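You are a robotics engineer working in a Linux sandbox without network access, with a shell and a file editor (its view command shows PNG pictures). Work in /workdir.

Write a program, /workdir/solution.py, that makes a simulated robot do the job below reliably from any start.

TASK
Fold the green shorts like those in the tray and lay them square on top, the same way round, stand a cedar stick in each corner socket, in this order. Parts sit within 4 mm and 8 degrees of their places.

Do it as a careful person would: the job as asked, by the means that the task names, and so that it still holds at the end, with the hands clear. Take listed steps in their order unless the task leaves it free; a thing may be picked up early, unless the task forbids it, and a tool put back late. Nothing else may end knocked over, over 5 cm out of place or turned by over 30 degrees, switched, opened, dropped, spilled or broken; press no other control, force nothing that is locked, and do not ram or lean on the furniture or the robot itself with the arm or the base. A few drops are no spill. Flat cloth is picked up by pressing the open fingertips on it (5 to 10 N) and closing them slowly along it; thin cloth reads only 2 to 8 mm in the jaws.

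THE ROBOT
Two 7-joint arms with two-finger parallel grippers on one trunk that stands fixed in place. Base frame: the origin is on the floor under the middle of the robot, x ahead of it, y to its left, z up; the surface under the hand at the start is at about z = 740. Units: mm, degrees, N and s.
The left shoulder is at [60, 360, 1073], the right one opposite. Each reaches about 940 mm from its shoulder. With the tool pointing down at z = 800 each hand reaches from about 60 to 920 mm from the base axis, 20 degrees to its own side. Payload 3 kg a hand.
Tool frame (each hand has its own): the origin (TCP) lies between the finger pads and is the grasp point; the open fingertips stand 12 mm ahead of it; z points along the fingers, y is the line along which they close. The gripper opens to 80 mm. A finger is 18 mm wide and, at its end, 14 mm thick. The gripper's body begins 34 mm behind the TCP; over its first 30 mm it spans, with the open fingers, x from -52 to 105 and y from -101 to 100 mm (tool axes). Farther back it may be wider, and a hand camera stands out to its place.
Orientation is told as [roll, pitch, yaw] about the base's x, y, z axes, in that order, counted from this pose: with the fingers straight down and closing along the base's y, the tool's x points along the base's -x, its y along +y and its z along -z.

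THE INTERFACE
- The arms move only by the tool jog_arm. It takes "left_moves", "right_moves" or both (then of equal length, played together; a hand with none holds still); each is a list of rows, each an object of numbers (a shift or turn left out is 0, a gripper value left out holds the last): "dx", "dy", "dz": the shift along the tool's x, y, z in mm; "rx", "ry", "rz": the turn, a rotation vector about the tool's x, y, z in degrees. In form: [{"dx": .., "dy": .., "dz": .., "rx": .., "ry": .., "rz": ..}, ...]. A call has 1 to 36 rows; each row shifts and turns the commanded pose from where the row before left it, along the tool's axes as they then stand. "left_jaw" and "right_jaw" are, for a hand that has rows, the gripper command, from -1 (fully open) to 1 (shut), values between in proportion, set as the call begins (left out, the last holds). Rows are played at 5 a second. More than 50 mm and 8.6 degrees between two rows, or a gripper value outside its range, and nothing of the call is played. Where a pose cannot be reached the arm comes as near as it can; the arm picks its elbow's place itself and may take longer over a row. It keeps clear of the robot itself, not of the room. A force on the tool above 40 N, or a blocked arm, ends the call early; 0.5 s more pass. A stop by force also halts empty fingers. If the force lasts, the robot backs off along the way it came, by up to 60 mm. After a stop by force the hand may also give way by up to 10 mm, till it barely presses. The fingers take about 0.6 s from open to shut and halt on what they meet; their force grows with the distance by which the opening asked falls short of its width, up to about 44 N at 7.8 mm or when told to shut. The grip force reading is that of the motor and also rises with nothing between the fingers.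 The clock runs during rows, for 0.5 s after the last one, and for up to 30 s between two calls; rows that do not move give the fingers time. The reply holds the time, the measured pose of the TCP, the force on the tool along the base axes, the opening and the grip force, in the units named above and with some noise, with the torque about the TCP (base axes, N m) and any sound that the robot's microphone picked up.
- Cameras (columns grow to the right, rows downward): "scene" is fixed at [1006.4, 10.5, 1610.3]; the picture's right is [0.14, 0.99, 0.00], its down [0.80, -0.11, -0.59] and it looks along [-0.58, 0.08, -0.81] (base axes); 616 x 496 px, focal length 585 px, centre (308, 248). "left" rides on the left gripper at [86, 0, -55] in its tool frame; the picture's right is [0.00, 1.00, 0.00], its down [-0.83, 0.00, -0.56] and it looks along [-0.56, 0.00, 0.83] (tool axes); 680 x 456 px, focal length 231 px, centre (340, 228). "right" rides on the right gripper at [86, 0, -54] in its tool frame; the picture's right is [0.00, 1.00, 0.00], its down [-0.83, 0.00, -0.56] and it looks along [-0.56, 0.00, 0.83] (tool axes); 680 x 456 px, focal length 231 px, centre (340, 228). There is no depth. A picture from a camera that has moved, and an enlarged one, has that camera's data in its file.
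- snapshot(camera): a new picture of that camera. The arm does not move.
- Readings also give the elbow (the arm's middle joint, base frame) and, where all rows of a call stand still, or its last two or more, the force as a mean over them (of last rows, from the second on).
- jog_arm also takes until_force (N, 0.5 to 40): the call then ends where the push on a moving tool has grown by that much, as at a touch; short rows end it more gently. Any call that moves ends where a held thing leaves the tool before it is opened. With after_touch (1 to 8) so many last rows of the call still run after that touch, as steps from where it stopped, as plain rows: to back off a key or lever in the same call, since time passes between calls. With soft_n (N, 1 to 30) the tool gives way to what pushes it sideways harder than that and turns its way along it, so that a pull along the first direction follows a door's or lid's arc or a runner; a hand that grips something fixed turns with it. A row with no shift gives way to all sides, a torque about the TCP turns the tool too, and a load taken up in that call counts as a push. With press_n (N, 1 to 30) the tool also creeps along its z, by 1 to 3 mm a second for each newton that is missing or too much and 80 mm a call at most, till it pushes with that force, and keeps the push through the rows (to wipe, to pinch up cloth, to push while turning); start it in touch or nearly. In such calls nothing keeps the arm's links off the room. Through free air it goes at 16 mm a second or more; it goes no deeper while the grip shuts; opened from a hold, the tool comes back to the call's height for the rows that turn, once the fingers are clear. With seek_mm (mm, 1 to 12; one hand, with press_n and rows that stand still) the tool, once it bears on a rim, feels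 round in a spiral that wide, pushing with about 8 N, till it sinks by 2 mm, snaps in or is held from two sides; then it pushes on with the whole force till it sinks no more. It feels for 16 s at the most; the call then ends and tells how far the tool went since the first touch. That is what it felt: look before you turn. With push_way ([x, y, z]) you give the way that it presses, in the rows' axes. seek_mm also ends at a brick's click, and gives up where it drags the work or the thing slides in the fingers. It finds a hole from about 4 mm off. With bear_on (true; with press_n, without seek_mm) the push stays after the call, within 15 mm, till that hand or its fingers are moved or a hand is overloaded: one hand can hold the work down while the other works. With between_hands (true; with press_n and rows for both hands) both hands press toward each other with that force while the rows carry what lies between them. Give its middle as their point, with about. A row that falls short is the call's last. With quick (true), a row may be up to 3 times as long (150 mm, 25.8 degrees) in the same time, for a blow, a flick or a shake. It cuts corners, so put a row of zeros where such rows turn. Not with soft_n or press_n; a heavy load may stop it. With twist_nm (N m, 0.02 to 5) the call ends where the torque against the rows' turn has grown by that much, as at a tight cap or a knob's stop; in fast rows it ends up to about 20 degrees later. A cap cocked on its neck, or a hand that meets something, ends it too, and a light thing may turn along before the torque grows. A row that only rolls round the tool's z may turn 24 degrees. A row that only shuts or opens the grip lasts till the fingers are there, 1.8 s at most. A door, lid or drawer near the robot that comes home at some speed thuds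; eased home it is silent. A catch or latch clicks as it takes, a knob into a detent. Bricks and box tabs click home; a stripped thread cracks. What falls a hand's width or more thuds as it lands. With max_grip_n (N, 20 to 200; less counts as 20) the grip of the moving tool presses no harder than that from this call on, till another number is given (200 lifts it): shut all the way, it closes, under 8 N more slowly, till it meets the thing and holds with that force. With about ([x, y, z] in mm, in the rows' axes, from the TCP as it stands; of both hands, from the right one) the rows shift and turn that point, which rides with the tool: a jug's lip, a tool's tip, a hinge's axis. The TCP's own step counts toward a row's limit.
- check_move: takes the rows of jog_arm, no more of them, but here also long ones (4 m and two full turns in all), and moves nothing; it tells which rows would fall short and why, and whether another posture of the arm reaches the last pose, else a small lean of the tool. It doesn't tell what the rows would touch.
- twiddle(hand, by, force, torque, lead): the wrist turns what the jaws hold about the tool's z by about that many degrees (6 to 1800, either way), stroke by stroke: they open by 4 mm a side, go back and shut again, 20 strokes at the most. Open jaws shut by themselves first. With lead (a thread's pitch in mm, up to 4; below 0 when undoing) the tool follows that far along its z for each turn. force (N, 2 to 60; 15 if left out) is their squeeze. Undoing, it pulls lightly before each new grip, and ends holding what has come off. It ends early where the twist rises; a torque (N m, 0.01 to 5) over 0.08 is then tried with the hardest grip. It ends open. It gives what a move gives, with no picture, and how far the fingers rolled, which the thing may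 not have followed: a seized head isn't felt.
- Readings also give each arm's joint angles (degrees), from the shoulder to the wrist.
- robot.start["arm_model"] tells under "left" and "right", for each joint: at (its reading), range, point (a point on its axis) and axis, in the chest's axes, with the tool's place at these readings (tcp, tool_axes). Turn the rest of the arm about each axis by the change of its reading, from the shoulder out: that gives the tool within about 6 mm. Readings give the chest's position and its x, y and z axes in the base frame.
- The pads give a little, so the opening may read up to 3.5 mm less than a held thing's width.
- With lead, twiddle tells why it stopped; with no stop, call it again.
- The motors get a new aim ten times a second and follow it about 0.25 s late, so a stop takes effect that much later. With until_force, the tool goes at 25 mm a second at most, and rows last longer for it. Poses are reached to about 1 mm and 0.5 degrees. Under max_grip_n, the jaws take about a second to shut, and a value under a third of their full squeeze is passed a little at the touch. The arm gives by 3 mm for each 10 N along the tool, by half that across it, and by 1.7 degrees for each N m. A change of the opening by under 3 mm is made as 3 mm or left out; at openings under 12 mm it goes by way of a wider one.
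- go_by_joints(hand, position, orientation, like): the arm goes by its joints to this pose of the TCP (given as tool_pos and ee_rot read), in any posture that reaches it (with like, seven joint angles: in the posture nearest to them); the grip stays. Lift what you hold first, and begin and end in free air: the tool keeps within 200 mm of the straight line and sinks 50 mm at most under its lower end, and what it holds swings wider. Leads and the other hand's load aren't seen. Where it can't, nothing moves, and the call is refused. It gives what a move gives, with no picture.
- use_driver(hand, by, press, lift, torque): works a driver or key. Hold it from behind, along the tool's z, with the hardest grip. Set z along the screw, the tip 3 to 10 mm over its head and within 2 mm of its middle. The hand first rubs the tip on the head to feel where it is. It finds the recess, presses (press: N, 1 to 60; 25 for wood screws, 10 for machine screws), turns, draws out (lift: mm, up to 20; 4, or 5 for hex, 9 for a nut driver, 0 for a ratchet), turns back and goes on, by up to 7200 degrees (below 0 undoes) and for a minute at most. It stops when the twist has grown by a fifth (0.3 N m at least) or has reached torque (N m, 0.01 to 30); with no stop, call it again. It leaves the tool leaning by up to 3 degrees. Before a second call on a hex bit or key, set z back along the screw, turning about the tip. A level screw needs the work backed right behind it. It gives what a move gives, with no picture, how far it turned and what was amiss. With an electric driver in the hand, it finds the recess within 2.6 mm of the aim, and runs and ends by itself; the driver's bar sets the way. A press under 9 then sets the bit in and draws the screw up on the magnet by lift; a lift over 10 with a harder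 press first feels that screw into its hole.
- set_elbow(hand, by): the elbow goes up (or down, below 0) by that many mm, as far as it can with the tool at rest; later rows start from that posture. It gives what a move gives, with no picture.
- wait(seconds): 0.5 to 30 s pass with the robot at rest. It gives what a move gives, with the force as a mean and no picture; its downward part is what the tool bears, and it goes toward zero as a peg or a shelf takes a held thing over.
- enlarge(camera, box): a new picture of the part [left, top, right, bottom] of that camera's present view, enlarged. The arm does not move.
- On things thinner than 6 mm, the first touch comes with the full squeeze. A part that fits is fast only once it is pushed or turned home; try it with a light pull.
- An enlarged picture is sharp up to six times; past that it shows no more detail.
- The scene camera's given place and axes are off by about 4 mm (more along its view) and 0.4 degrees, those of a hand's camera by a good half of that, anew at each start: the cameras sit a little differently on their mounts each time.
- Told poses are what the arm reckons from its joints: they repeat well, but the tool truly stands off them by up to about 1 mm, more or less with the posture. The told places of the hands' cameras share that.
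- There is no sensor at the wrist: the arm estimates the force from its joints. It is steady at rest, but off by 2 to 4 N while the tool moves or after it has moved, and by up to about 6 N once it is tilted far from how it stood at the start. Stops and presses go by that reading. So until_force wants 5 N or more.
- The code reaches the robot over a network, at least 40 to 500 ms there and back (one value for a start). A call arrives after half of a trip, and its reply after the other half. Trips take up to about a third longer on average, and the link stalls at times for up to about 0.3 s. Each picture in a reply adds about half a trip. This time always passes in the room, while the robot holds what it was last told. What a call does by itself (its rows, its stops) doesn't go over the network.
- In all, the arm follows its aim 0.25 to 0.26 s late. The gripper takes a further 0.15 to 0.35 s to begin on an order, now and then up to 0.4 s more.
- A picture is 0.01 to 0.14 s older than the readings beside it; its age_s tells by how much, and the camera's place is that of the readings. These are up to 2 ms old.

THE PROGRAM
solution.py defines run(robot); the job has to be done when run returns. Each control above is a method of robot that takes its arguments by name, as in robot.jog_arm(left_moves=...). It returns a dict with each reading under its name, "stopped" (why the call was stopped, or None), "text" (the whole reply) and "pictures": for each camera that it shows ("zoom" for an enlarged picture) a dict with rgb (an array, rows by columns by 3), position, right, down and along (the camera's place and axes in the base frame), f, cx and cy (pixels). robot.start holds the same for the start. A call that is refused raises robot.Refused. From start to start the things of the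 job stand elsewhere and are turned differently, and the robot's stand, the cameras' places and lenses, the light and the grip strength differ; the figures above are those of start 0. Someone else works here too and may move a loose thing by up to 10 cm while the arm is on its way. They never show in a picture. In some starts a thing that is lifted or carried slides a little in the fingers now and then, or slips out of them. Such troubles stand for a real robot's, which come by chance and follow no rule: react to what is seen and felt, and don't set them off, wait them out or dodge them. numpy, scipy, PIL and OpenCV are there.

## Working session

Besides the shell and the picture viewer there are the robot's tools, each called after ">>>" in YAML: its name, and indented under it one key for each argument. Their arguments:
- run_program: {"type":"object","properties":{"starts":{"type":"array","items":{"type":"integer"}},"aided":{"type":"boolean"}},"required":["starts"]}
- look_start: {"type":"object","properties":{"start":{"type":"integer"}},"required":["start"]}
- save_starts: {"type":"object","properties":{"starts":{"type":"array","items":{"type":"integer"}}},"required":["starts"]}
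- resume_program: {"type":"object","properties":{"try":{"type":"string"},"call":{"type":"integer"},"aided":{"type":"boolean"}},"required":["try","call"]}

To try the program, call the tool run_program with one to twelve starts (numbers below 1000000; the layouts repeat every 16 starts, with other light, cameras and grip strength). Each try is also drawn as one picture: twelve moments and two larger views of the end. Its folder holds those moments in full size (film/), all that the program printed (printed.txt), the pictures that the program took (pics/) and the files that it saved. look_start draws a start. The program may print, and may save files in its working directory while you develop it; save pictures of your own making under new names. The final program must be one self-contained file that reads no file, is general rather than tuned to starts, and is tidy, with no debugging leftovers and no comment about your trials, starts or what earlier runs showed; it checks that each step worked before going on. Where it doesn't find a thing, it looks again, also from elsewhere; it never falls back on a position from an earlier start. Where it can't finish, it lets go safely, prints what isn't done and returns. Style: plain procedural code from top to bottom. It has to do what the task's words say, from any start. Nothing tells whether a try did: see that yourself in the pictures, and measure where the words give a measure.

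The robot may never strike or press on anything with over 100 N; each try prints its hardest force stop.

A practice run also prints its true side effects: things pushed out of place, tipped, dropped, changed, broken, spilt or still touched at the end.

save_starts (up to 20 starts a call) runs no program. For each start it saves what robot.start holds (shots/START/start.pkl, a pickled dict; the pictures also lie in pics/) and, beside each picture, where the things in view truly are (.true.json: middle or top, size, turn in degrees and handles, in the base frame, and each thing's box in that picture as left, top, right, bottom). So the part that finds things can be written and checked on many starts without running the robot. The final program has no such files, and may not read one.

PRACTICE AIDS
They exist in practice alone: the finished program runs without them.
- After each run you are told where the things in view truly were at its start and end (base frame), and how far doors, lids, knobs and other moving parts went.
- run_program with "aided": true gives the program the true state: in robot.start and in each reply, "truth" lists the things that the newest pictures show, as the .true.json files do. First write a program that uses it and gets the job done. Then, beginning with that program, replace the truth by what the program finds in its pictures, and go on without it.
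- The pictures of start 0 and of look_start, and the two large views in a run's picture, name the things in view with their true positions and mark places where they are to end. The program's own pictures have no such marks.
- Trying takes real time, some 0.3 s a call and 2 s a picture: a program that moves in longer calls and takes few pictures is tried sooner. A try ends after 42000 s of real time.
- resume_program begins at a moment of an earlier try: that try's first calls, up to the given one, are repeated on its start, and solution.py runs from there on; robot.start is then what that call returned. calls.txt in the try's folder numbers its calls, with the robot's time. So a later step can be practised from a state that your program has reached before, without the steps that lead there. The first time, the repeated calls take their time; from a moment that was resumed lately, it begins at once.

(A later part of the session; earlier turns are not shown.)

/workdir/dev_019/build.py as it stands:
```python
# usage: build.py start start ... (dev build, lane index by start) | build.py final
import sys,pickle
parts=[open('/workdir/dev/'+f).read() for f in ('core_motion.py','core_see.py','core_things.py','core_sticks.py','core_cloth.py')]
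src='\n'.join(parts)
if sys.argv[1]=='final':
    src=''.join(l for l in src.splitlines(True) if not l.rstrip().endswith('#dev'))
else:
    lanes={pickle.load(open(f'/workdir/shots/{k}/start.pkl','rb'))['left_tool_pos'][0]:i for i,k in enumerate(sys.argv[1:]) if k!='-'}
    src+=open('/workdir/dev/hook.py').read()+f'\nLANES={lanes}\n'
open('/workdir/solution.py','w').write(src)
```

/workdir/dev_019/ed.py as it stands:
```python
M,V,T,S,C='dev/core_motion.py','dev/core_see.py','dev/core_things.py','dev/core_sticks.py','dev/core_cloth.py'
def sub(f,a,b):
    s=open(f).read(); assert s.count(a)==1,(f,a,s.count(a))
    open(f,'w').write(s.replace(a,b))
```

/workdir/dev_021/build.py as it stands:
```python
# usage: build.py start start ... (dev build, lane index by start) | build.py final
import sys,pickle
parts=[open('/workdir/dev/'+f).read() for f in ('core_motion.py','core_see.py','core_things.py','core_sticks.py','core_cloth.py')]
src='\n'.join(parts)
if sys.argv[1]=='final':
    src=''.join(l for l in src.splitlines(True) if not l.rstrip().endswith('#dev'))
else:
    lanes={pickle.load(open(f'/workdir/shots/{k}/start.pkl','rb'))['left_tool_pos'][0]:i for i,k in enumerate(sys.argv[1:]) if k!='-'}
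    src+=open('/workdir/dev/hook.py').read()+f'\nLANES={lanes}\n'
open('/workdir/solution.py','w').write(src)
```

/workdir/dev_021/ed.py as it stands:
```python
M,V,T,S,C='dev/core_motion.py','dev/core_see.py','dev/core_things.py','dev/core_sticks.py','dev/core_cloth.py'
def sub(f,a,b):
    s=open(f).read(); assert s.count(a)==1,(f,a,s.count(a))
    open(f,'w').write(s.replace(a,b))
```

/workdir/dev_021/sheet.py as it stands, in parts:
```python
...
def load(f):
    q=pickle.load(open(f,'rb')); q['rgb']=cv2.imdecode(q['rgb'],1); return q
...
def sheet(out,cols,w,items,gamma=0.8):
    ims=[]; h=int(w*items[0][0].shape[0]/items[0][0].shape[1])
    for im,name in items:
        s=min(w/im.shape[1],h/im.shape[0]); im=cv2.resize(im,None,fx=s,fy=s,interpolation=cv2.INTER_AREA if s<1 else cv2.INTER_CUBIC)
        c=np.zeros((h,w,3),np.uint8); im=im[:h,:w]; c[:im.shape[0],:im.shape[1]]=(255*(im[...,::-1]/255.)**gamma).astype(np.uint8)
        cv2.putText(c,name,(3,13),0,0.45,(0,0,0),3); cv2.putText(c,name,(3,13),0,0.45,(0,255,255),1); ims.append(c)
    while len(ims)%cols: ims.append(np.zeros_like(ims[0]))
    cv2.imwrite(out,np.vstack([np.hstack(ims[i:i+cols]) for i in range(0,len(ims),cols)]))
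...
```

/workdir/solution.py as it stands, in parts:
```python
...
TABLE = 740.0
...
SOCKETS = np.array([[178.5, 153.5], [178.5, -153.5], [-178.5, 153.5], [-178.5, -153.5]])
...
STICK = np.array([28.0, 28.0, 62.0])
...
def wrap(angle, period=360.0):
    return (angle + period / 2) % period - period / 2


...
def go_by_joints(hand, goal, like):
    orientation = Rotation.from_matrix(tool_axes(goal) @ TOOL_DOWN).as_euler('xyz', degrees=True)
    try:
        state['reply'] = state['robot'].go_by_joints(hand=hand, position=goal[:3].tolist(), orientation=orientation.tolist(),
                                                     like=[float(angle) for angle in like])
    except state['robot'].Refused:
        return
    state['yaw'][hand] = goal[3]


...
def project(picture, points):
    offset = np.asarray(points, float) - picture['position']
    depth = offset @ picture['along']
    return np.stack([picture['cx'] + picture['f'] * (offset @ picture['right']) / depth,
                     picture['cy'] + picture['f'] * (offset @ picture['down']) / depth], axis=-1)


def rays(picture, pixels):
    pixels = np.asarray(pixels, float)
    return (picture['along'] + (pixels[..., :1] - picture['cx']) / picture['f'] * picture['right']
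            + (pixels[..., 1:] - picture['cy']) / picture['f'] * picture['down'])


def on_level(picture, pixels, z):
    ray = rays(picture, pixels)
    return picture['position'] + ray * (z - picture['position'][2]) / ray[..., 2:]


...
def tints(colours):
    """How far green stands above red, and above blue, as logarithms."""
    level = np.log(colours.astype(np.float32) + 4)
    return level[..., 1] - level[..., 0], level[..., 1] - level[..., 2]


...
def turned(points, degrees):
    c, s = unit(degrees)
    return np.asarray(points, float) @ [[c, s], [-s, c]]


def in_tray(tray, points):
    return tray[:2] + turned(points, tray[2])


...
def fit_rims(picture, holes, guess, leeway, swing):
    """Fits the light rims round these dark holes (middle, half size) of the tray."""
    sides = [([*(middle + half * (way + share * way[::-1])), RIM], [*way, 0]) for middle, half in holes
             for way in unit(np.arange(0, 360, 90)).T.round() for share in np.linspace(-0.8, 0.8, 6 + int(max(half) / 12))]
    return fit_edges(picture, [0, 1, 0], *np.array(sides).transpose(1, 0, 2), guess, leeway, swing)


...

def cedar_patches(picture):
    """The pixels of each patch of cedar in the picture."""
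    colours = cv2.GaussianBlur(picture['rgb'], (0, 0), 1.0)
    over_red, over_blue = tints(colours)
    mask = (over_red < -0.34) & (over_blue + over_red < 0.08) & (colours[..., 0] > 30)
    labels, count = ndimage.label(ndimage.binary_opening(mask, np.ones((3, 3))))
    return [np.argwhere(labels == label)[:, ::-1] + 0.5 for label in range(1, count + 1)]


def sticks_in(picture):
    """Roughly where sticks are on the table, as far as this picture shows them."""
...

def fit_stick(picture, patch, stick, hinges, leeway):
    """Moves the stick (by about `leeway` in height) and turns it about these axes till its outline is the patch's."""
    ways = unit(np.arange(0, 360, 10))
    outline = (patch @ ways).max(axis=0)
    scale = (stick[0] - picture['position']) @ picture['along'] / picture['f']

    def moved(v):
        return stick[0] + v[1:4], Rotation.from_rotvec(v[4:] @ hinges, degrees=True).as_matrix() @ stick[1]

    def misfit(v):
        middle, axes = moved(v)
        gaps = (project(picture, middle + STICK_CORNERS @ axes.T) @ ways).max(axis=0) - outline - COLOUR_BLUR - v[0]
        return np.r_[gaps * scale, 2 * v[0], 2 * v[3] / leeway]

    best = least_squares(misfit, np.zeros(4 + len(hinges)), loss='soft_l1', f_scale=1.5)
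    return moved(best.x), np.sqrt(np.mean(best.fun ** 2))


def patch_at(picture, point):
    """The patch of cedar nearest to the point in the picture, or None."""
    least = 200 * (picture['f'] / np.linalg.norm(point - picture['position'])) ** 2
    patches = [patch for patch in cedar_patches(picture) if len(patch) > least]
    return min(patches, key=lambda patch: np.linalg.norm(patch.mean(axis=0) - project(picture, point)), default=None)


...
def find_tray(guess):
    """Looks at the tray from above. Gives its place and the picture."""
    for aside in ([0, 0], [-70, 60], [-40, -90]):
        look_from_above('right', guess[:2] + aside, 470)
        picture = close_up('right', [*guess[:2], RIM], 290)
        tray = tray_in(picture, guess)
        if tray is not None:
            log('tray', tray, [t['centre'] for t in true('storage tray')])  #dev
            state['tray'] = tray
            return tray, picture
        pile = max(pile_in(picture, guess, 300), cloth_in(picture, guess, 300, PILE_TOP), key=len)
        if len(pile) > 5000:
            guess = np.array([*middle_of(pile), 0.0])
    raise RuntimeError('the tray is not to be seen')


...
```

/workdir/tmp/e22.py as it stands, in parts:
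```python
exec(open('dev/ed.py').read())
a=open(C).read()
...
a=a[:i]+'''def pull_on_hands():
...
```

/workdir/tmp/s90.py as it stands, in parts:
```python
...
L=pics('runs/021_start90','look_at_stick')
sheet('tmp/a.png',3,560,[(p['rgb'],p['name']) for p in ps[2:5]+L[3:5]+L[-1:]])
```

```bash
cd /workdir && cat > tmp/k2.py <<'E'
import sys,glob,pickle,numpy as np,cv2
sys.path.insert(0,'dev'); sys.path.insert(0,'.')
from sheet import load,sheet
import solution as s
items=[]
for n,k,i in [(71,182,0),(71,257,3),(75,195,0),(76,276,0),(78,515,1),(78,535,2),(88,264,0),(88,300,1),(88,338,1),(89,499,0),(92,323,3),(88,416,1)]:
    d=glob.glob(f'runs/02*_start{n}')[0]; p=load(f'{d}/p{k:03d}.pkl')
    tr=[t for t in p['truth'] if t['name']=='storage tray'][0]
    tray=np.array([*tr['centre'][:2],s.wrap(tr['yaw'],90)])
    top=np.array([*s.in_tray(tray,s.SOCKETS[i]),s.SEATED_TOP]); c=s.project(p,top).astype(int)
    patch=s.patch_at(p,top); m=np.zeros(p['rgb'].shape[:2],np.uint8); m[patch[:,1].astype(int),patch[:,0].astype(int)]=1
    R=50; im=np.pad(p['rgb'],((R,R),(R,R),(0,0)))[c[1]:c[1]+2*R,c[0]:c[0]+2*R]; m=np.pad(m,R)[c[1]:c[1]+2*R,c[0]:c[0]+2*R]
    im=cv2.resize(im,None,fx=3,fy=3); m=cv2.resize(m,None,fx=3,fy=3,interpolation=0)
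    cv2.drawContours(im,cv2.findContours(m,0,1)[0],-1,(0,255,0),1)
    q=s.project(p,top+np.array([[14,14,0],[14,-14,0],[-14,-14,0],[-14,14,0]])); cv2.polylines(im,[((q-c+R)*3).astype(np.int32)],True,(0,0,255),1)
    items.append((im,f'{n} {k} {i} {p["rgb"].shape[0]}'))
sheet('tmp/a.png',4,300,items)
E
python tmp/k2.py
```

```text
Traceback (most recent call last):
  File "/workdir/tmp/k2.py", line 13, in <module>
    im=cv2.resize(im,None,fx=3,fy=3); m=cv2.resize(m,None,fx=3,fy=3,interpolation=0)
cv2.error: OpenCV(4.12.0) /io/opencv/modules/imgproc/src/resize.cpp:4208: error: (-215:Assertion failed) !ssize.empty() in function 'resize'
```

View /workdir/tmp/a.png

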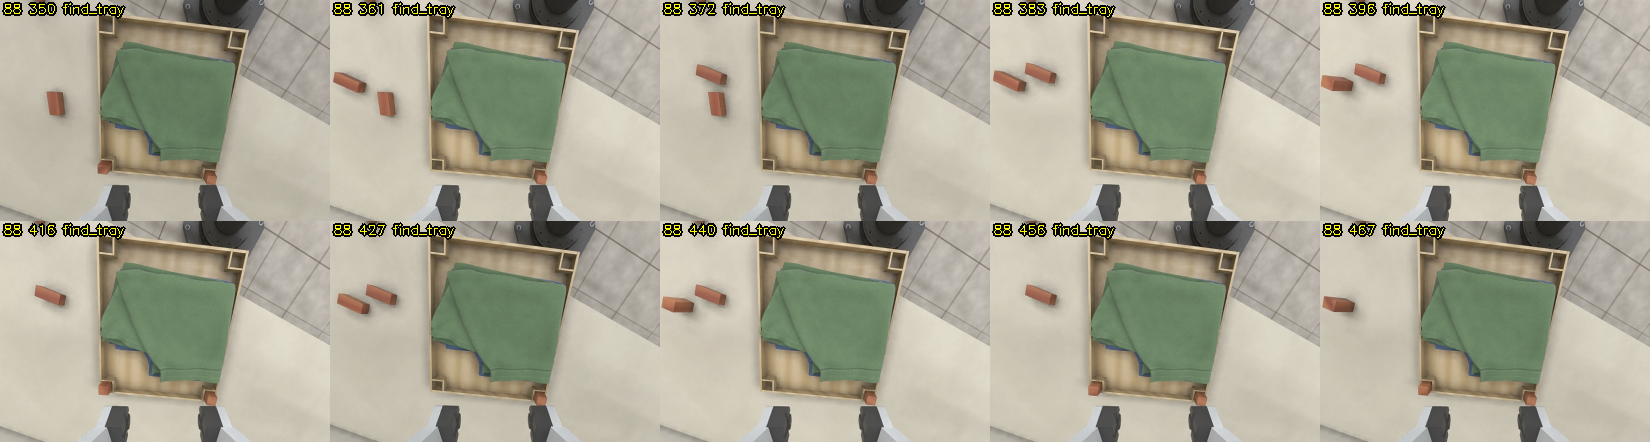

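```bash
cd /workdir && sed -i 's/    R=50; im=np.pad/    print(n,k,c,p["rgb"].shape,round(p["f"]),tray.round(1)); c=np.clip(c,0,[679,455]); R=50; im=np.pad/' tmp/k2.py && python tmp/k2.py
```

```text
71 182 [425 386] (456, 680, 3) 335 [ 651. -231.    0.]
71 257 [262  -6] (456, 680, 3) 342 [ 685. -105.   -1.]
75 195 [426 389] (456, 680, 3) 334 [ 645. -233.    0.]
76 276 [428 390] (456, 680, 3) 334 [ 650. -232.    0.]
78 515 [193 340] (456, 680, 3) 333 [ 650. -240.   -1.]
78 535 [500 130] (456, 680, 3) 339 [ 631. -190.    7.]
88 264 [424 384] (456, 680, 3) 336 [ 651. -234.    0.]
88 300 [212 353] (456, 680, 3) 335 [ 673. -189.   10.]
88 338 [264 358] (456, 680, 3) 335 [629. -83.  20.]
89 499 [433 389] (456, 680, 3) 334 [ 599. -261.    0.]
92 323 [245  -2] (456, 680, 3) 355 [ 782. -101.    0.]
88 416 [212 353] (456, 680, 3) 337 [630. -83.  20.]
```

View /workdir/tmp/a.png

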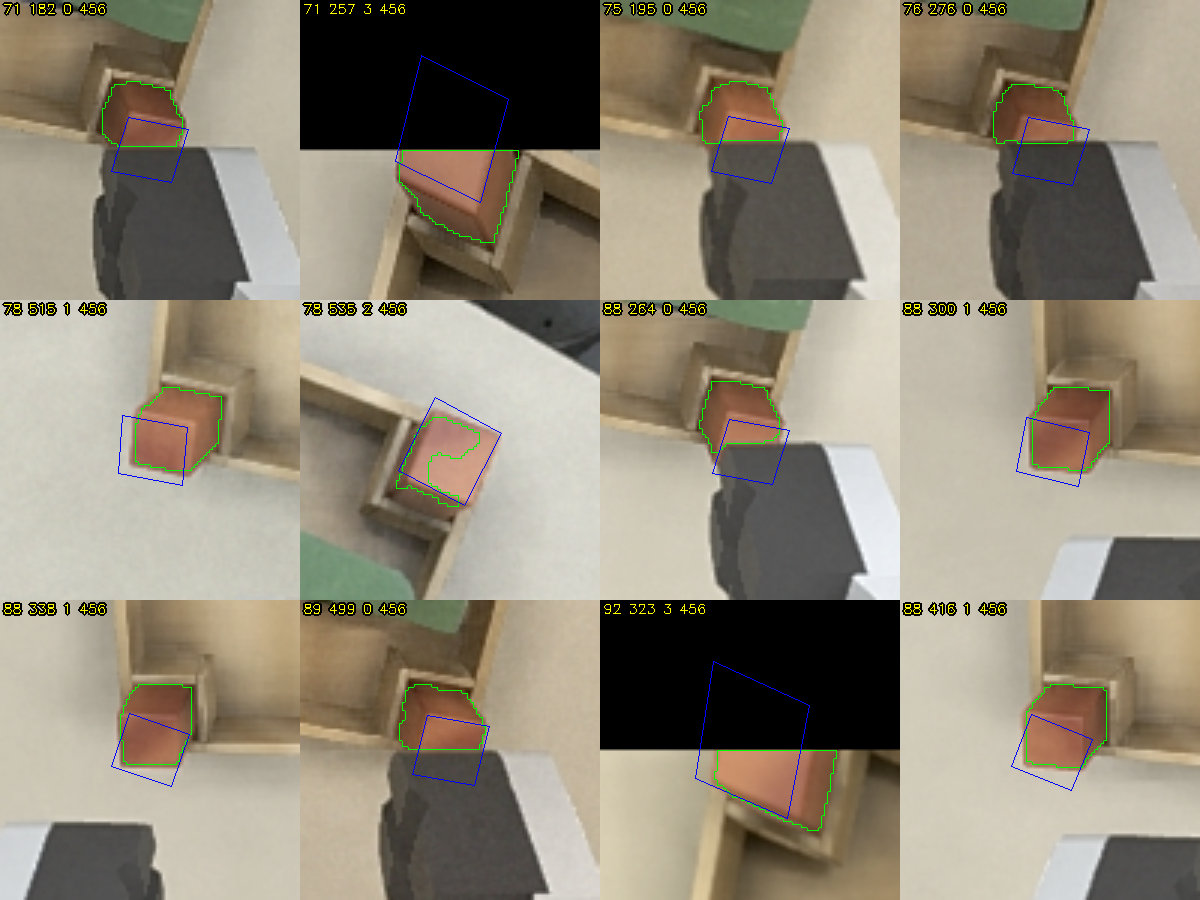

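```bash
cd /workdir && cat > tmp/k3.py <<'E'
import sys,glob,pickle,numpy as np,cv2
sys.path.insert(0,'dev'); sys.path.insert(0,'.')
D=[]
for d in sorted(glob.glob('runs/01[569]*')+glob.glob('runs/02[01]*')):
    for f in sorted(glob.glob(d+'/p[0-9]*.pkl')):
        q=pickle.load(open(f,'rb'))
        if q['tag'] in('clear_sticks_away','look_at_stick','find_tray','fill_sockets','survey') and q['truth']:
            q['name']=d[5:].replace('_start',':')+' '+f[-7:-4]; D.append(q)
pickle.dump(D,open('tmp/stickpics.pkl','wb'))
import collections; print(collections.Counter(q['tag'] for q in D))
print([t for t in D[-1]['truth'] if t['name']=='cedar stick'][0])
q=[q for q in D if q['name']=='021:88 361'][0]; print([t for t in q['truth'] if t['name']=='cedar stick'])
E
python tmp/k3.py; ls -la tmp/stickpics.pkl; free -g
```

```text
Counter({'find_tray': 675, 'look_at_stick': 627, 'clear_sticks_away': 328, 'survey': 60, 'fill_sockets': 1})
{'name': 'cedar stick', 'centre': [557.0, -148.0, 777.0], 'size': [28.0, 28.0, 62.0], 'yaw': -90.0, 'tilt': 0, 'foot_top_z': [746.0, 808.0]}
[{'name': 'cedar stick', 'centre': [746.0, -357.0, 754.0], 'size': [28.0, 28.0, 62.0], 'yaw': -68.0, 'tilt': 90, 'foot_top_z': [740.0, 768.0]}, {'name': 'cedar stick', 'centre': [746.0, 121.0, 777.0], 'size': [28.0, 28.0, 62.0], 'yaw': 107.0, 'tilt': 0, 'foot_top_z': [746.0, 808.0]}, {'name': 'cedar stick', 'centre': [524.0, -462.0, 771.0], 'size': [28.0, 28.0, 62.0], 'yaw': -90.0, 'tilt': 0, 'foot_top_z': [740.0, 802.0]}, {'name': 'cedar stick', 'centre': [735.0, -458.0, 754.0], 'size': [28.0, 28.0, 62.0], 'yaw': 90.0, 'tilt': 90, 'foot_top_z': [740.0, 768.0]}]
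-rw-r--r-- 1 agent agent 677533824 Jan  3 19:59 tmp/stickpics.pkl
               total        used        free      shared  buff/cache   available
Mem:               3           0           1           0           2           3
Swap:              0           0           0
```

```bash
cd /workdir && python - <<'E'
import pickle
D=pickle.load(open('tmp/stickpics.pkl','rb'))
I=[('runs/'+q['name'].replace(':','_start').replace(' ','/p')+'.pkl',q['tag'],q['name']) for q in D]
pickle.dump(I,open('tmp/stickidx.pkl','wb'))
E
rm tmp/stickpics.pkl; cat > tmp/k4.py <<'E'
import sys,glob,pickle,numpy as np,cv2
sys.path.insert(0,'dev'); sys.path.insert(0,'.')
from sheet import load
import solution as s
from scipy.spatial.transform import Rotation
I=pickle.load(open('tmp/stickidx.pkl','rb'))
bins=[np.arange(-0.8,0.0,0.01),np.arange(-0.5,0.3,0.01)]
Hin=0;Hout=0; worst=[]
for f,tag,name in I:
    p=load(f); st=[t for t in p['truth'] if t['name']=='cedar stick']
    if any(t['tilt'] for t in st): continue
    c=cv2.GaussianBlur(p['rgb'],(0,0),1.0); r,b=s.tints(c)
    m=np.zeros(r.shape,np.uint8); big=m.copy()
    for t in st:
        A=Rotation.from_euler('z',t['yaw'],degrees=True).as_matrix()
        if (np.array(t['centre'])-p['position'])@p['along']<50: continue
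        cv2.fillConvexPoly(m,cv2.convexHull(s.project(p,t['centre']+(s.STICK_CORNERS*[.55,.55,.9])@A.T).astype(np.int32)),1)
        cv2.fillConvexPoly(big,cv2.convexHull(s.project(p,t['centre']+(s.STICK_CORNERS*[2.2,2.2,1.5])@A.T).astype(np.int32)),1)
    ok=c[...,0]>30
    hi=np.histogram2d(r[(m>0)&ok],(r+b)[(m>0)&ok],bins)[0]; ho=np.histogram2d(r[(big==0)&ok],(r+b)[(big==0)&ok],bins)[0]
    Hin=Hin+hi; Hout=Hout+ho
pickle.dump((Hin,Hout),open('tmp/k4.pkl','wb'))
im=np.dstack([np.log1p(Hout)/np.log1p(Hout.max()),np.log1p(Hout)/np.log1p(Hout.max()),np.log1p(Hin)/np.log1p(Hin.max())])
im=cv2.resize((im*255).astype(np.uint8),None,fx=9,fy=9,interpolation=0)
for v in np.arange(-0.7,0,0.1): y=int((v+0.8)*900); cv2.line(im,(0,y),(720,y),(90,90,90)); cv2.putText(im,'%.1f'%v,(0,y),0,0.4,(255,255,255))
for v in np.arange(-0.4,0.3,0.1): x=int((v+0.5)*900); cv2.line(im,(x,0),(x,720),(90,90,90)); cv2.putText(im,'%.1f'%v,(x,12),0,0.4,(255,255,255))
cv2.imwrite('tmp/a.png',im)
E
time python tmp/k4.py
```

```text
Traceback (most recent call last):
  File "/workdir/tmp/k4.py", line 10, in <module>
    p=load(f); st=[t for t in p['truth'] if t['name']=='cedar stick']
  File "/workdir/dev/sheet.py", line 4, in load
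    q=pickle.load(open(f,'rb')); q['rgb']=cv2.imdecode(q['rgb'],1); return q
                  ~~~~^^^^^^^^
FileNotFoundError: [Errno 2] No such file or directory: 'runs/016_start6/p009.pkl'

real	0m12.899s
user	0m12.024s
sys	0m1.438s
```

View /workdir/tmp/a.png

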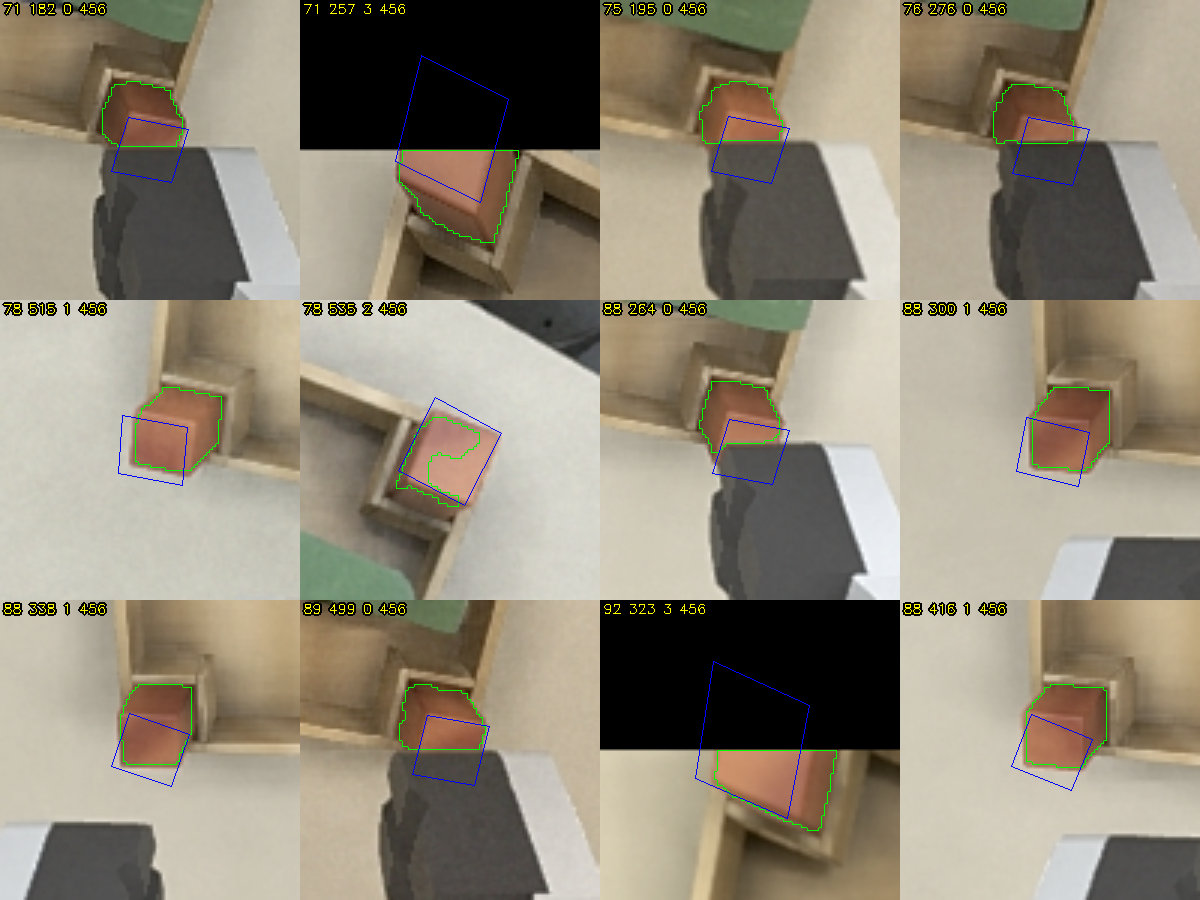

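```bash
cd /workdir && python - <<'E'
import pickle,os
I=pickle.load(open('tmp/stickidx.pkl','rb'))
I=[i for i in I if os.path.exists(i[0]) and pickle.load(open(i[0],'rb'))['tag']==i[1]]
I=sorted(set(I)); print(len(I))
pickle.dump(I,open('tmp/stickidx.pkl','wb'))
E
rm tmp/a.png; time python tmp/k4.py
```

```text
1690
real	0m39.568s
user	0m36.639s
sys	0m4.376s
```

View /workdir/tmp/a.png

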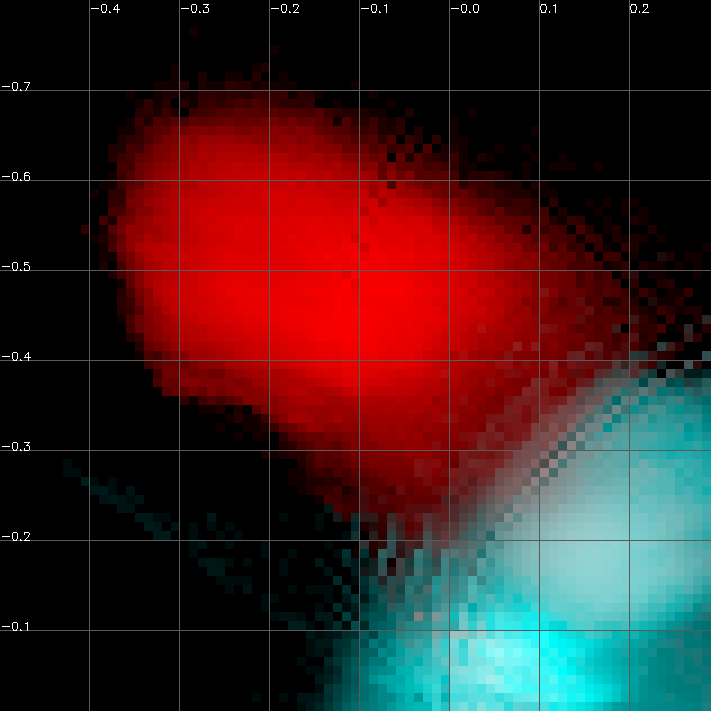

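```bash
cd /workdir && cat > tmp/k5.py <<'E'
import sys,glob,pickle,numpy as np,cv2
sys.path.insert(0,'dev'); sys.path.insert(0,'.')
from sheet import load
import solution as s
from scipy import ndimage
I=pickle.load(open('tmp/stickidx.pkl','rb'))
def mk(fn):
    def cp(picture):
        colours=cv2.GaussianBlur(picture['rgb'],(0,0),1.0); r,b=s.tints(colours)
        labels,count=ndimage.label(ndimage.binary_opening(fn(r,b)&(colours[...,0]>30),np.ones((3,3))))
        return [np.argwhere(labels==l)[:,::-1]+0.5 for l in range(1,count+1)]
    return cp
V={'old':lambda r,b:(r<-0.34)&(r+b<0.08),'A':lambda r,b:(r<-0.28)&(r+0.8*(r+b)<-0.30),'B':lambda r,b:(r<-0.25)&(r+0.8*(r+b)<-0.28),'C':lambda r,b:(r<-0.24)&(r+1.0*(r+b)<-0.30)}
if __name__=='__main__':
  for v,fn in V.items():
    s.cedar_patches=mk(fn); miss=[];fp=[];n=0
    for f,tag,name in I:
        if tag not in('clear_sticks_away','survey','find_tray') or name[:3]<'019': continue
        p=load(f); st=[np.array(t['centre']) for t in p['truth'] if t['name']=='cedar stick']
        got=s.sticks_in(p)
        for c in st:
            px=s.project(p,c)
            if (px>12).all() and (px<[668,370]).all():
                n+=1
                if min([np.linalg.norm(g-c[:2]) for g in got]+[99])>22: miss.append(name+tag[0])
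        for g in got:
            if min([np.linalg.norm(g-c[:2]) for c in st]+[99])>40:
                px=s.project(p,[*g,771])
                if (px>15).all() and (px<[665,440]).all(): fp.append(name+tag[0])
    print(v,n,'miss',len(miss),miss[:8],'fp',len(fp),fp[:8])
E
time python tmp/k5.py
```

```text
old 2416 miss 101 ['019:3 002s', '019:3 006c', '020:67 002s', '020:67 006c', '020:78 006c', '021:90 002s', '021:90 017c', '021:90 028c'] fp 0 []
A 2416 miss 137 ['019:3 002s', '019:3 002s', '019:3 006c', '020:67 002s', '020:67 006c', '021:90 052c', '021:90 061c', '021:90 065c'] fp 0 []
B 2416 miss 140 ['019:3 002s', '019:3 002s', '019:3 006c', '019:3 006c', '020:67 002s', '020:67 006c', '021:90 052c', '021:90 061c'] fp 0 []
C 2416 miss 140 ['019:3 002s', '019:3 002s', '019:3 006c', '019:3 006c', '020:67 002s', '020:67 006c', '021:90 052c', '021:90 061c'] fp 0 []
real	1m11.361s
user	1m4.994s
sys	0m9.117s
```

```bash
cd /workdir && cat > tmp/k6.py <<'E'
import sys,glob,pickle,numpy as np,cv2
sys.path.insert(0,'dev'); sys.path.insert(0,'.'); sys.path.insert(0,'tmp')
from sheet import load,sheet
import solution as s
from k5 import mk,V,I
s.cedar_patches=mk(V['A'])
items=[]
names=['019:3 006','019:3 008','020:67 008','021:90 017']+[n for f,t,n in I if n.startswith('021:90') and t=='look_at_stick'][3:11]
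for f,t,n in I:
    if n in names:
        p=load(f); m=np.zeros((456,680),np.uint8)
        P=s.cedar_patches(p)
        for q in P: m[q[:,1].astype(int),q[:,0].astype(int)]=1
        c=max(P,key=len).mean(0).astype(int); R=70 if t!='look_at_stick' else 150
        if n=='021:90 017':
            print([t['centre'] for t in p['truth'] if t['name']=='cedar stick'],np.round(s.sticks_in(p)))
        im=p['rgb'].copy(); cv2.drawContours(im,cv2.findContours(m,0,1)[0],-1,(0,255,0),1)
        im=np.pad(im,((R,R),(R,R),(0,0)))[c[1]:c[1]+2*R,c[0]:c[0]+2*R]
        items.append((im,n+' '+t[:5]))
        print(n,[(t['centre'],t['tilt']) for t in p['truth'] if t['name']=='cedar stick'])
sheet('tmp/a.png',4,300,items)
E
rm tmp/a.png; python tmp/k6.py
```

```text
019:3 006 [([588.0, 4.0, 771.0], 0), ([444.0, -179.0, 771.0], 0), ([477.0, -462.0, 771.0], 0), ([498.0, -401.0, 771.0], 0)]
019:3 008 [([588.0, 4.0, 771.0], 0), ([444.0, -179.0, 771.0], 0), ([477.0, -462.0, 771.0], 0), ([498.0, -401.0, 771.0], 0)]
020:67 008 [([588.0, 4.0, 771.0], 0), ([444.0, -179.0, 771.0], 0), ([477.0, -462.0, 771.0], 0), ([498.0, -401.0, 771.0], 0)]
[[354.0, -73.0, 771.0], [398.0, -181.0, 771.0], [735.0, -456.0, 771.0], [383.0, -127.0, 771.0]] [[ 392. -183.]
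 [ 376. -128.]
 [ 348.  -73.]
 [ 738. -461.]]
021:90 017 [([354.0, -73.0, 771.0], 0), ([398.0, -181.0, 771.0], 0), ([735.0, -456.0, 771.0], 0), ([383.0, -127.0, 771.0], 0)]
021:90 043 [([594.0, -458.0, 771.0], 0), ([398.0, -181.0, 771.0], 0), ([735.0, -456.0, 771.0], 0), ([665.0, -456.0, 771.0], 0)]
021:90 054 [([641.0, -458.0, 754.0], 90), ([596.0, -457.0, 771.0], 0), ([758.0, -459.0, 771.0], 0), ([709.0, -456.0, 754.0], 90)]
021:90 063 [([641.0, -458.0, 754.0], 90), ([596.0, -457.0, 771.0], 0), ([758.0, -459.0, 771.0], 0), ([709.0, -456.0, 754.0], 90)]
021:90 067 [([641.0, -458.0, 754.0], 90), ([596.0, -457.0, 771.0], 0), ([758.0, -459.0, 771.0], 0), ([709.0, -456.0, 754.0], 90)]
021:90 076 [([641.0, -458.0, 754.0], 90), ([596.0, -457.0, 771.0], 0), ([758.0, -459.0, 771.0], 0), ([709.0, -456.0, 754.0], 90)]
021:90 080 [([641.0, -458.0, 754.0], 90), ([596.0, -457.0, 771.0], 0), ([758.0, -459.0, 771.0], 0), ([709.0, -456.0, 754.0], 90)]
021:90 227 [([641.0, -458.0, 754.0], 90), ([596.0, -457.0, 771.0], 0), ([758.0, -459.0, 771.0], 0), ([709.0, -456.0, 754.0], 90)]
021:90 229 [([641.0, -458.0, 754.0], 90), ([596.0, -457.0, 771.0], 0), ([758.0, -459.0, 771.0], 0), ([709.0, -456.0, 754.0], 90)]
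```

View /workdir/tmp/a.png

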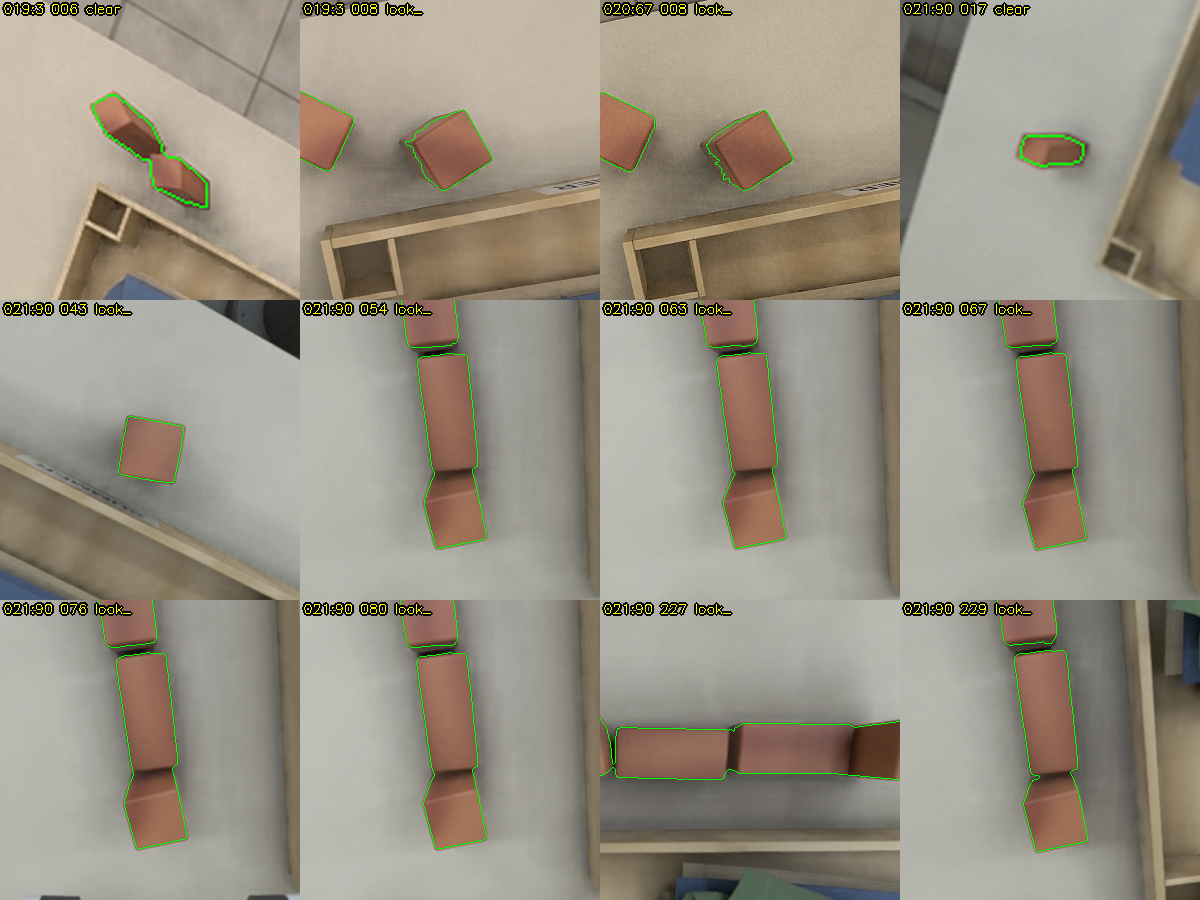

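```bash
cd /workdir && python - <<'E'
exec(open('dev/ed.py').read())
s=open(T).read()
a=s.index('def cedar_patches'); b=s.index('def fit_stick')
s=s[:a]+'''def stick_pieces(picture, patch):
    """The patch, cut where it is thinnest and darkest till no piece is longer than a stick. Specks and things off the table are left out."""
    if len(patch) < 9:
        return []
    place = on_level(picture, patch.mean(axis=0), TABLE + STICK[2] / 2)
    scale = (place - picture['position']) @ picture['along'] / picture['f']
    if scale < 0 or len(patch) * scale ** 2 < 220 or (np.abs(place[:2] - [580, 0]) > [420, 680]).any():
        return []
    sights = rays(picture, patch)
    sights *= np.linalg.norm(place - picture['position']) / np.linalg.norm(sights, axis=1, keepdims=True)
    along = sights @ np.linalg.eigh(np.cov(sights.T))[1][:, -1]
    if np.ptp(along) < 88:
        return [patch]
    red = picture['rgb'][patch[:, 1].astype(int), patch[:, 0].astype(int), 0]
    cut = min(np.arange(along.min() + 25, along.max() - 25), key=lambda cut: red @ np.exp(-((along - cut) / 2) ** 2))
    return stick_pieces(picture, patch[along < cut - 1]) + stick_pieces(picture, patch[along > cut + 1])


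def cedar_patches(picture):
    """The pixels of each stick in the picture."""
    colours = cv2.GaussianBlur(picture['rgb'], (0, 0), 1.0)
    over_red, over_blue = tints(colours)
    mask = (over_red < -0.28) & (1.8 * over_red + 0.8 * over_blue < -0.3) & (colours[..., 0] > 30)
    labels, count = ndimage.label(ndimage.binary_opening(mask, np.ones((3, 3))))
    return [piece for label in range(1, count + 1) for piece in stick_pieces(picture, np.argwhere(labels == label)[:, ::-1] + 0.5)]


def sticks_in(picture):
    """Roughly where sticks are on the table, as far as this picture shows them."""
    return [on_level(picture, patch.mean(axis=0), TABLE + STICK[2] / 2)[:2] for patch in cedar_patches(picture)]


'''+s[b:]
open(T,'w').write(s)
sub(T,'''    least = 200 * (picture['f'] / np.linalg.norm(point - picture['position'])) ** 2
    patches = [patch for patch in cedar_patches(picture) if len(patch) > least]
    return min(patches, key=''','''    return min(cedar_patches(picture), key=''')
E
python dev/build.py 9; cat > tmp/k7.py <<'E'
import sys,glob,pickle,numpy as np,cv2,importlib.util
sys.path.insert(0,'dev'); sys.path.insert(0,'.')
from sheet import load
import solution as s
from multiprocessing import Pool
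old={}; exec('\n'.join(open('dev_021/core_%s.py'%k).read() for k in('motion','see','things')),old)
I=pickle.load(open('tmp/stickidx.pkl','rb'))
def job(i):
    f,tag,name=i; p=load(f); st=[t for t in p['truth'] if t['name']=='cedar stick']
    if not st: return None
    t=min(st,key=lambda t:np.linalg.norm(s.project(p,t['centre'])-[340,228])); c=np.array(t['centre'])
    o=[]
    for fn in (old['stick_at'],s.stick_at):
        k=fn(p,c[:2]); o.append(None if k is None else np.r_[k[0]-c,np.degrees(np.arccos(min(1,abs(k[1][2,2]))))-t['tilt']])
    return name,t['tilt'],o
if __name__=='__main__':
    J=[i for i in I if i[1]=='look_at_stick' and i[2][:3]>='019']
    R=[r for r in Pool(2).map(job,J) if r]; pickle.dump(R,open('tmp/k7.pkl','wb'))
    for j in (0,1):
        bad=[r for r in R if r[2][j] is None or np.linalg.norm(r[2][j][:2])>8 or abs(r[2][j][3])>12 or abs(r[2][j][2])>10]
        good=np.array([r[2][j] for r in R if not any(r is b for b in bad)])
        print(len(R),len(bad),good.std(0).round(2),np.abs(good).max(0).round(1))
        for r in bad[:40*j+6]: print('  ',r[0],r[1],None if r[2][j] is None else r[2][j].round())
E
time python tmp/k7.py
```

```text
384 58 [1.59 1.73 0.55 0.5 ] [4.1 4.6 9.5 6.6]
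   020:78 473 180 [   0.    1.   -0. -180.]
   021:84 296 180 [   2.    1.   -0. -180.]
   021:88 352 0 [ 9.  2.  3. 48.]
   021:88 398 180 [   1.   -2.   -0. -180.]
   021:88 418 180 [   9.    1.    4. -134.]
   021:90 054 90 [  8.   2.  83. -39.]
384 5 [1.56 1.6  0.12 0.  ] [4.2 3.5 0.3 0. ]
   020:78 473 180 [   0.    1.   -0. -180.]
   021:84 296 180 [   2.    1.    0. -180.]
   021:88 352 0 [ 1. -0.  4. 19.]
   021:88 398 180 [   1.   -2.   -0. -180.]
   021:88 418 180 [   8.    1.    6. -134.]
real	0m45.721s
user	1m23.437s
sys	0m1.782s
```

```bash
cd /workdir && cat > tmp/k8.py <<'E'
import sys,glob,pickle,numpy as np,cv2,os
sys.path.insert(0,'dev'); sys.path.insert(0,'.')
from sheet import load
import solution as s
from multiprocessing import Pool
I=pickle.load(open('tmp/stickidx.pkl','rb'))
def job(i):
    f,tag,name=i; p=load(f); out=[]
    tr=[t for t in p['truth'] if t['name']=='storage tray']
    if not tr: return []
    tr=tr[0]; st=[t for t in p['truth'] if t['name']=='cedar stick']
    guess=np.array([*tr['centre'][:2],s.wrap(tr['yaw'],90)])
    if not [t for t in st if min(np.linalg.norm(s.in_tray(guess,k)-t['centre'][:2]) for k in s.SOCKETS)<55]: return []
    holes=[(0,s.TRAY_HALF-s.WALL)]+[(k,s.SOCKET_HALF) for k in s.SOCKETS]
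    tray=s.fit_rims(p,holes,guess,20,2)[0]
    for i,k in enumerate(s.SOCKETS):
        tt=[t for t in st if np.linalg.norm(s.in_tray(guess,k)-t['centre'][:2])<8]
        truth=bool(tt) and abs(tt[0]['centre'][2]-776)<4
        top=np.array([*s.in_tray(tray,k),s.SEATED_TOP]); patch=s.patch_at(p,top)
        if patch is None: continue
        o=[s.turned(s.on_level(p,patch,z)[:,:2]-top[:2],-tray[2])*np.sign(k) for z in (s.SEATED_TOP,s.RIM)]
        out.append((name,i,truth,np.r_[o[0].max(0),o[1].min(0)],tray,p['position']))
    return out
if __name__=='__main__':
    R=sum(Pool(2).map(job,[i for i in I if i[1]=='find_tray' and i[2][:3]>='016']),[]); pickle.dump(R,open('tmp/k8.pkl','wb'))
    for i in range(4):
        O=np.array([r[3] for r in R if r[2] and r[1]==i and abs(r[4][1]+235)<30]); print(i,len(O),np.percentile(O,[0,50,100],axis=0).round(1).tolist())
    O=np.array([r[3] for r in R if r[2]]); print(np.percentile(O,[0,50,100],axis=0).round(1).tolist())
    for r in R:
        if not r[2] and np.abs(r[3]).max()<50: print(r[0],r[1],r[3].round())
E
time python tmp/k8.py
```

```text
0 211 [[2.3, 7.0, -18.6, -18.9], [14.0, 13.3, -14.5, -14.4], [17.6, 16.4, -11.0, -10.5]]
1 165 [[6.6, 10.6, -19.7, -16.9], [14.4, 13.5, -14.3, -14.3], [17.2, 15.7, -11.2, -11.7]]
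2 116 [[10.6, 9.3, -17.5, -17.1], [12.6, 13.0, -15.1, -14.7], [17.6, 16.8, -11.0, -12.1]]
3 62 [[10.3, 10.6, -17.3, -17.8], [12.6, 13.7, -15.2, -14.6], [16.8, 16.1, -13.0, -11.9]]
[[2.3, 7.0, -20.9, -19.4], [13.3, 13.0, -14.9, -14.6], [17.6, 16.8, -10.4, -10.5]]
real	0m45.742s
user	1m17.437s
sys	0m8.200s
```

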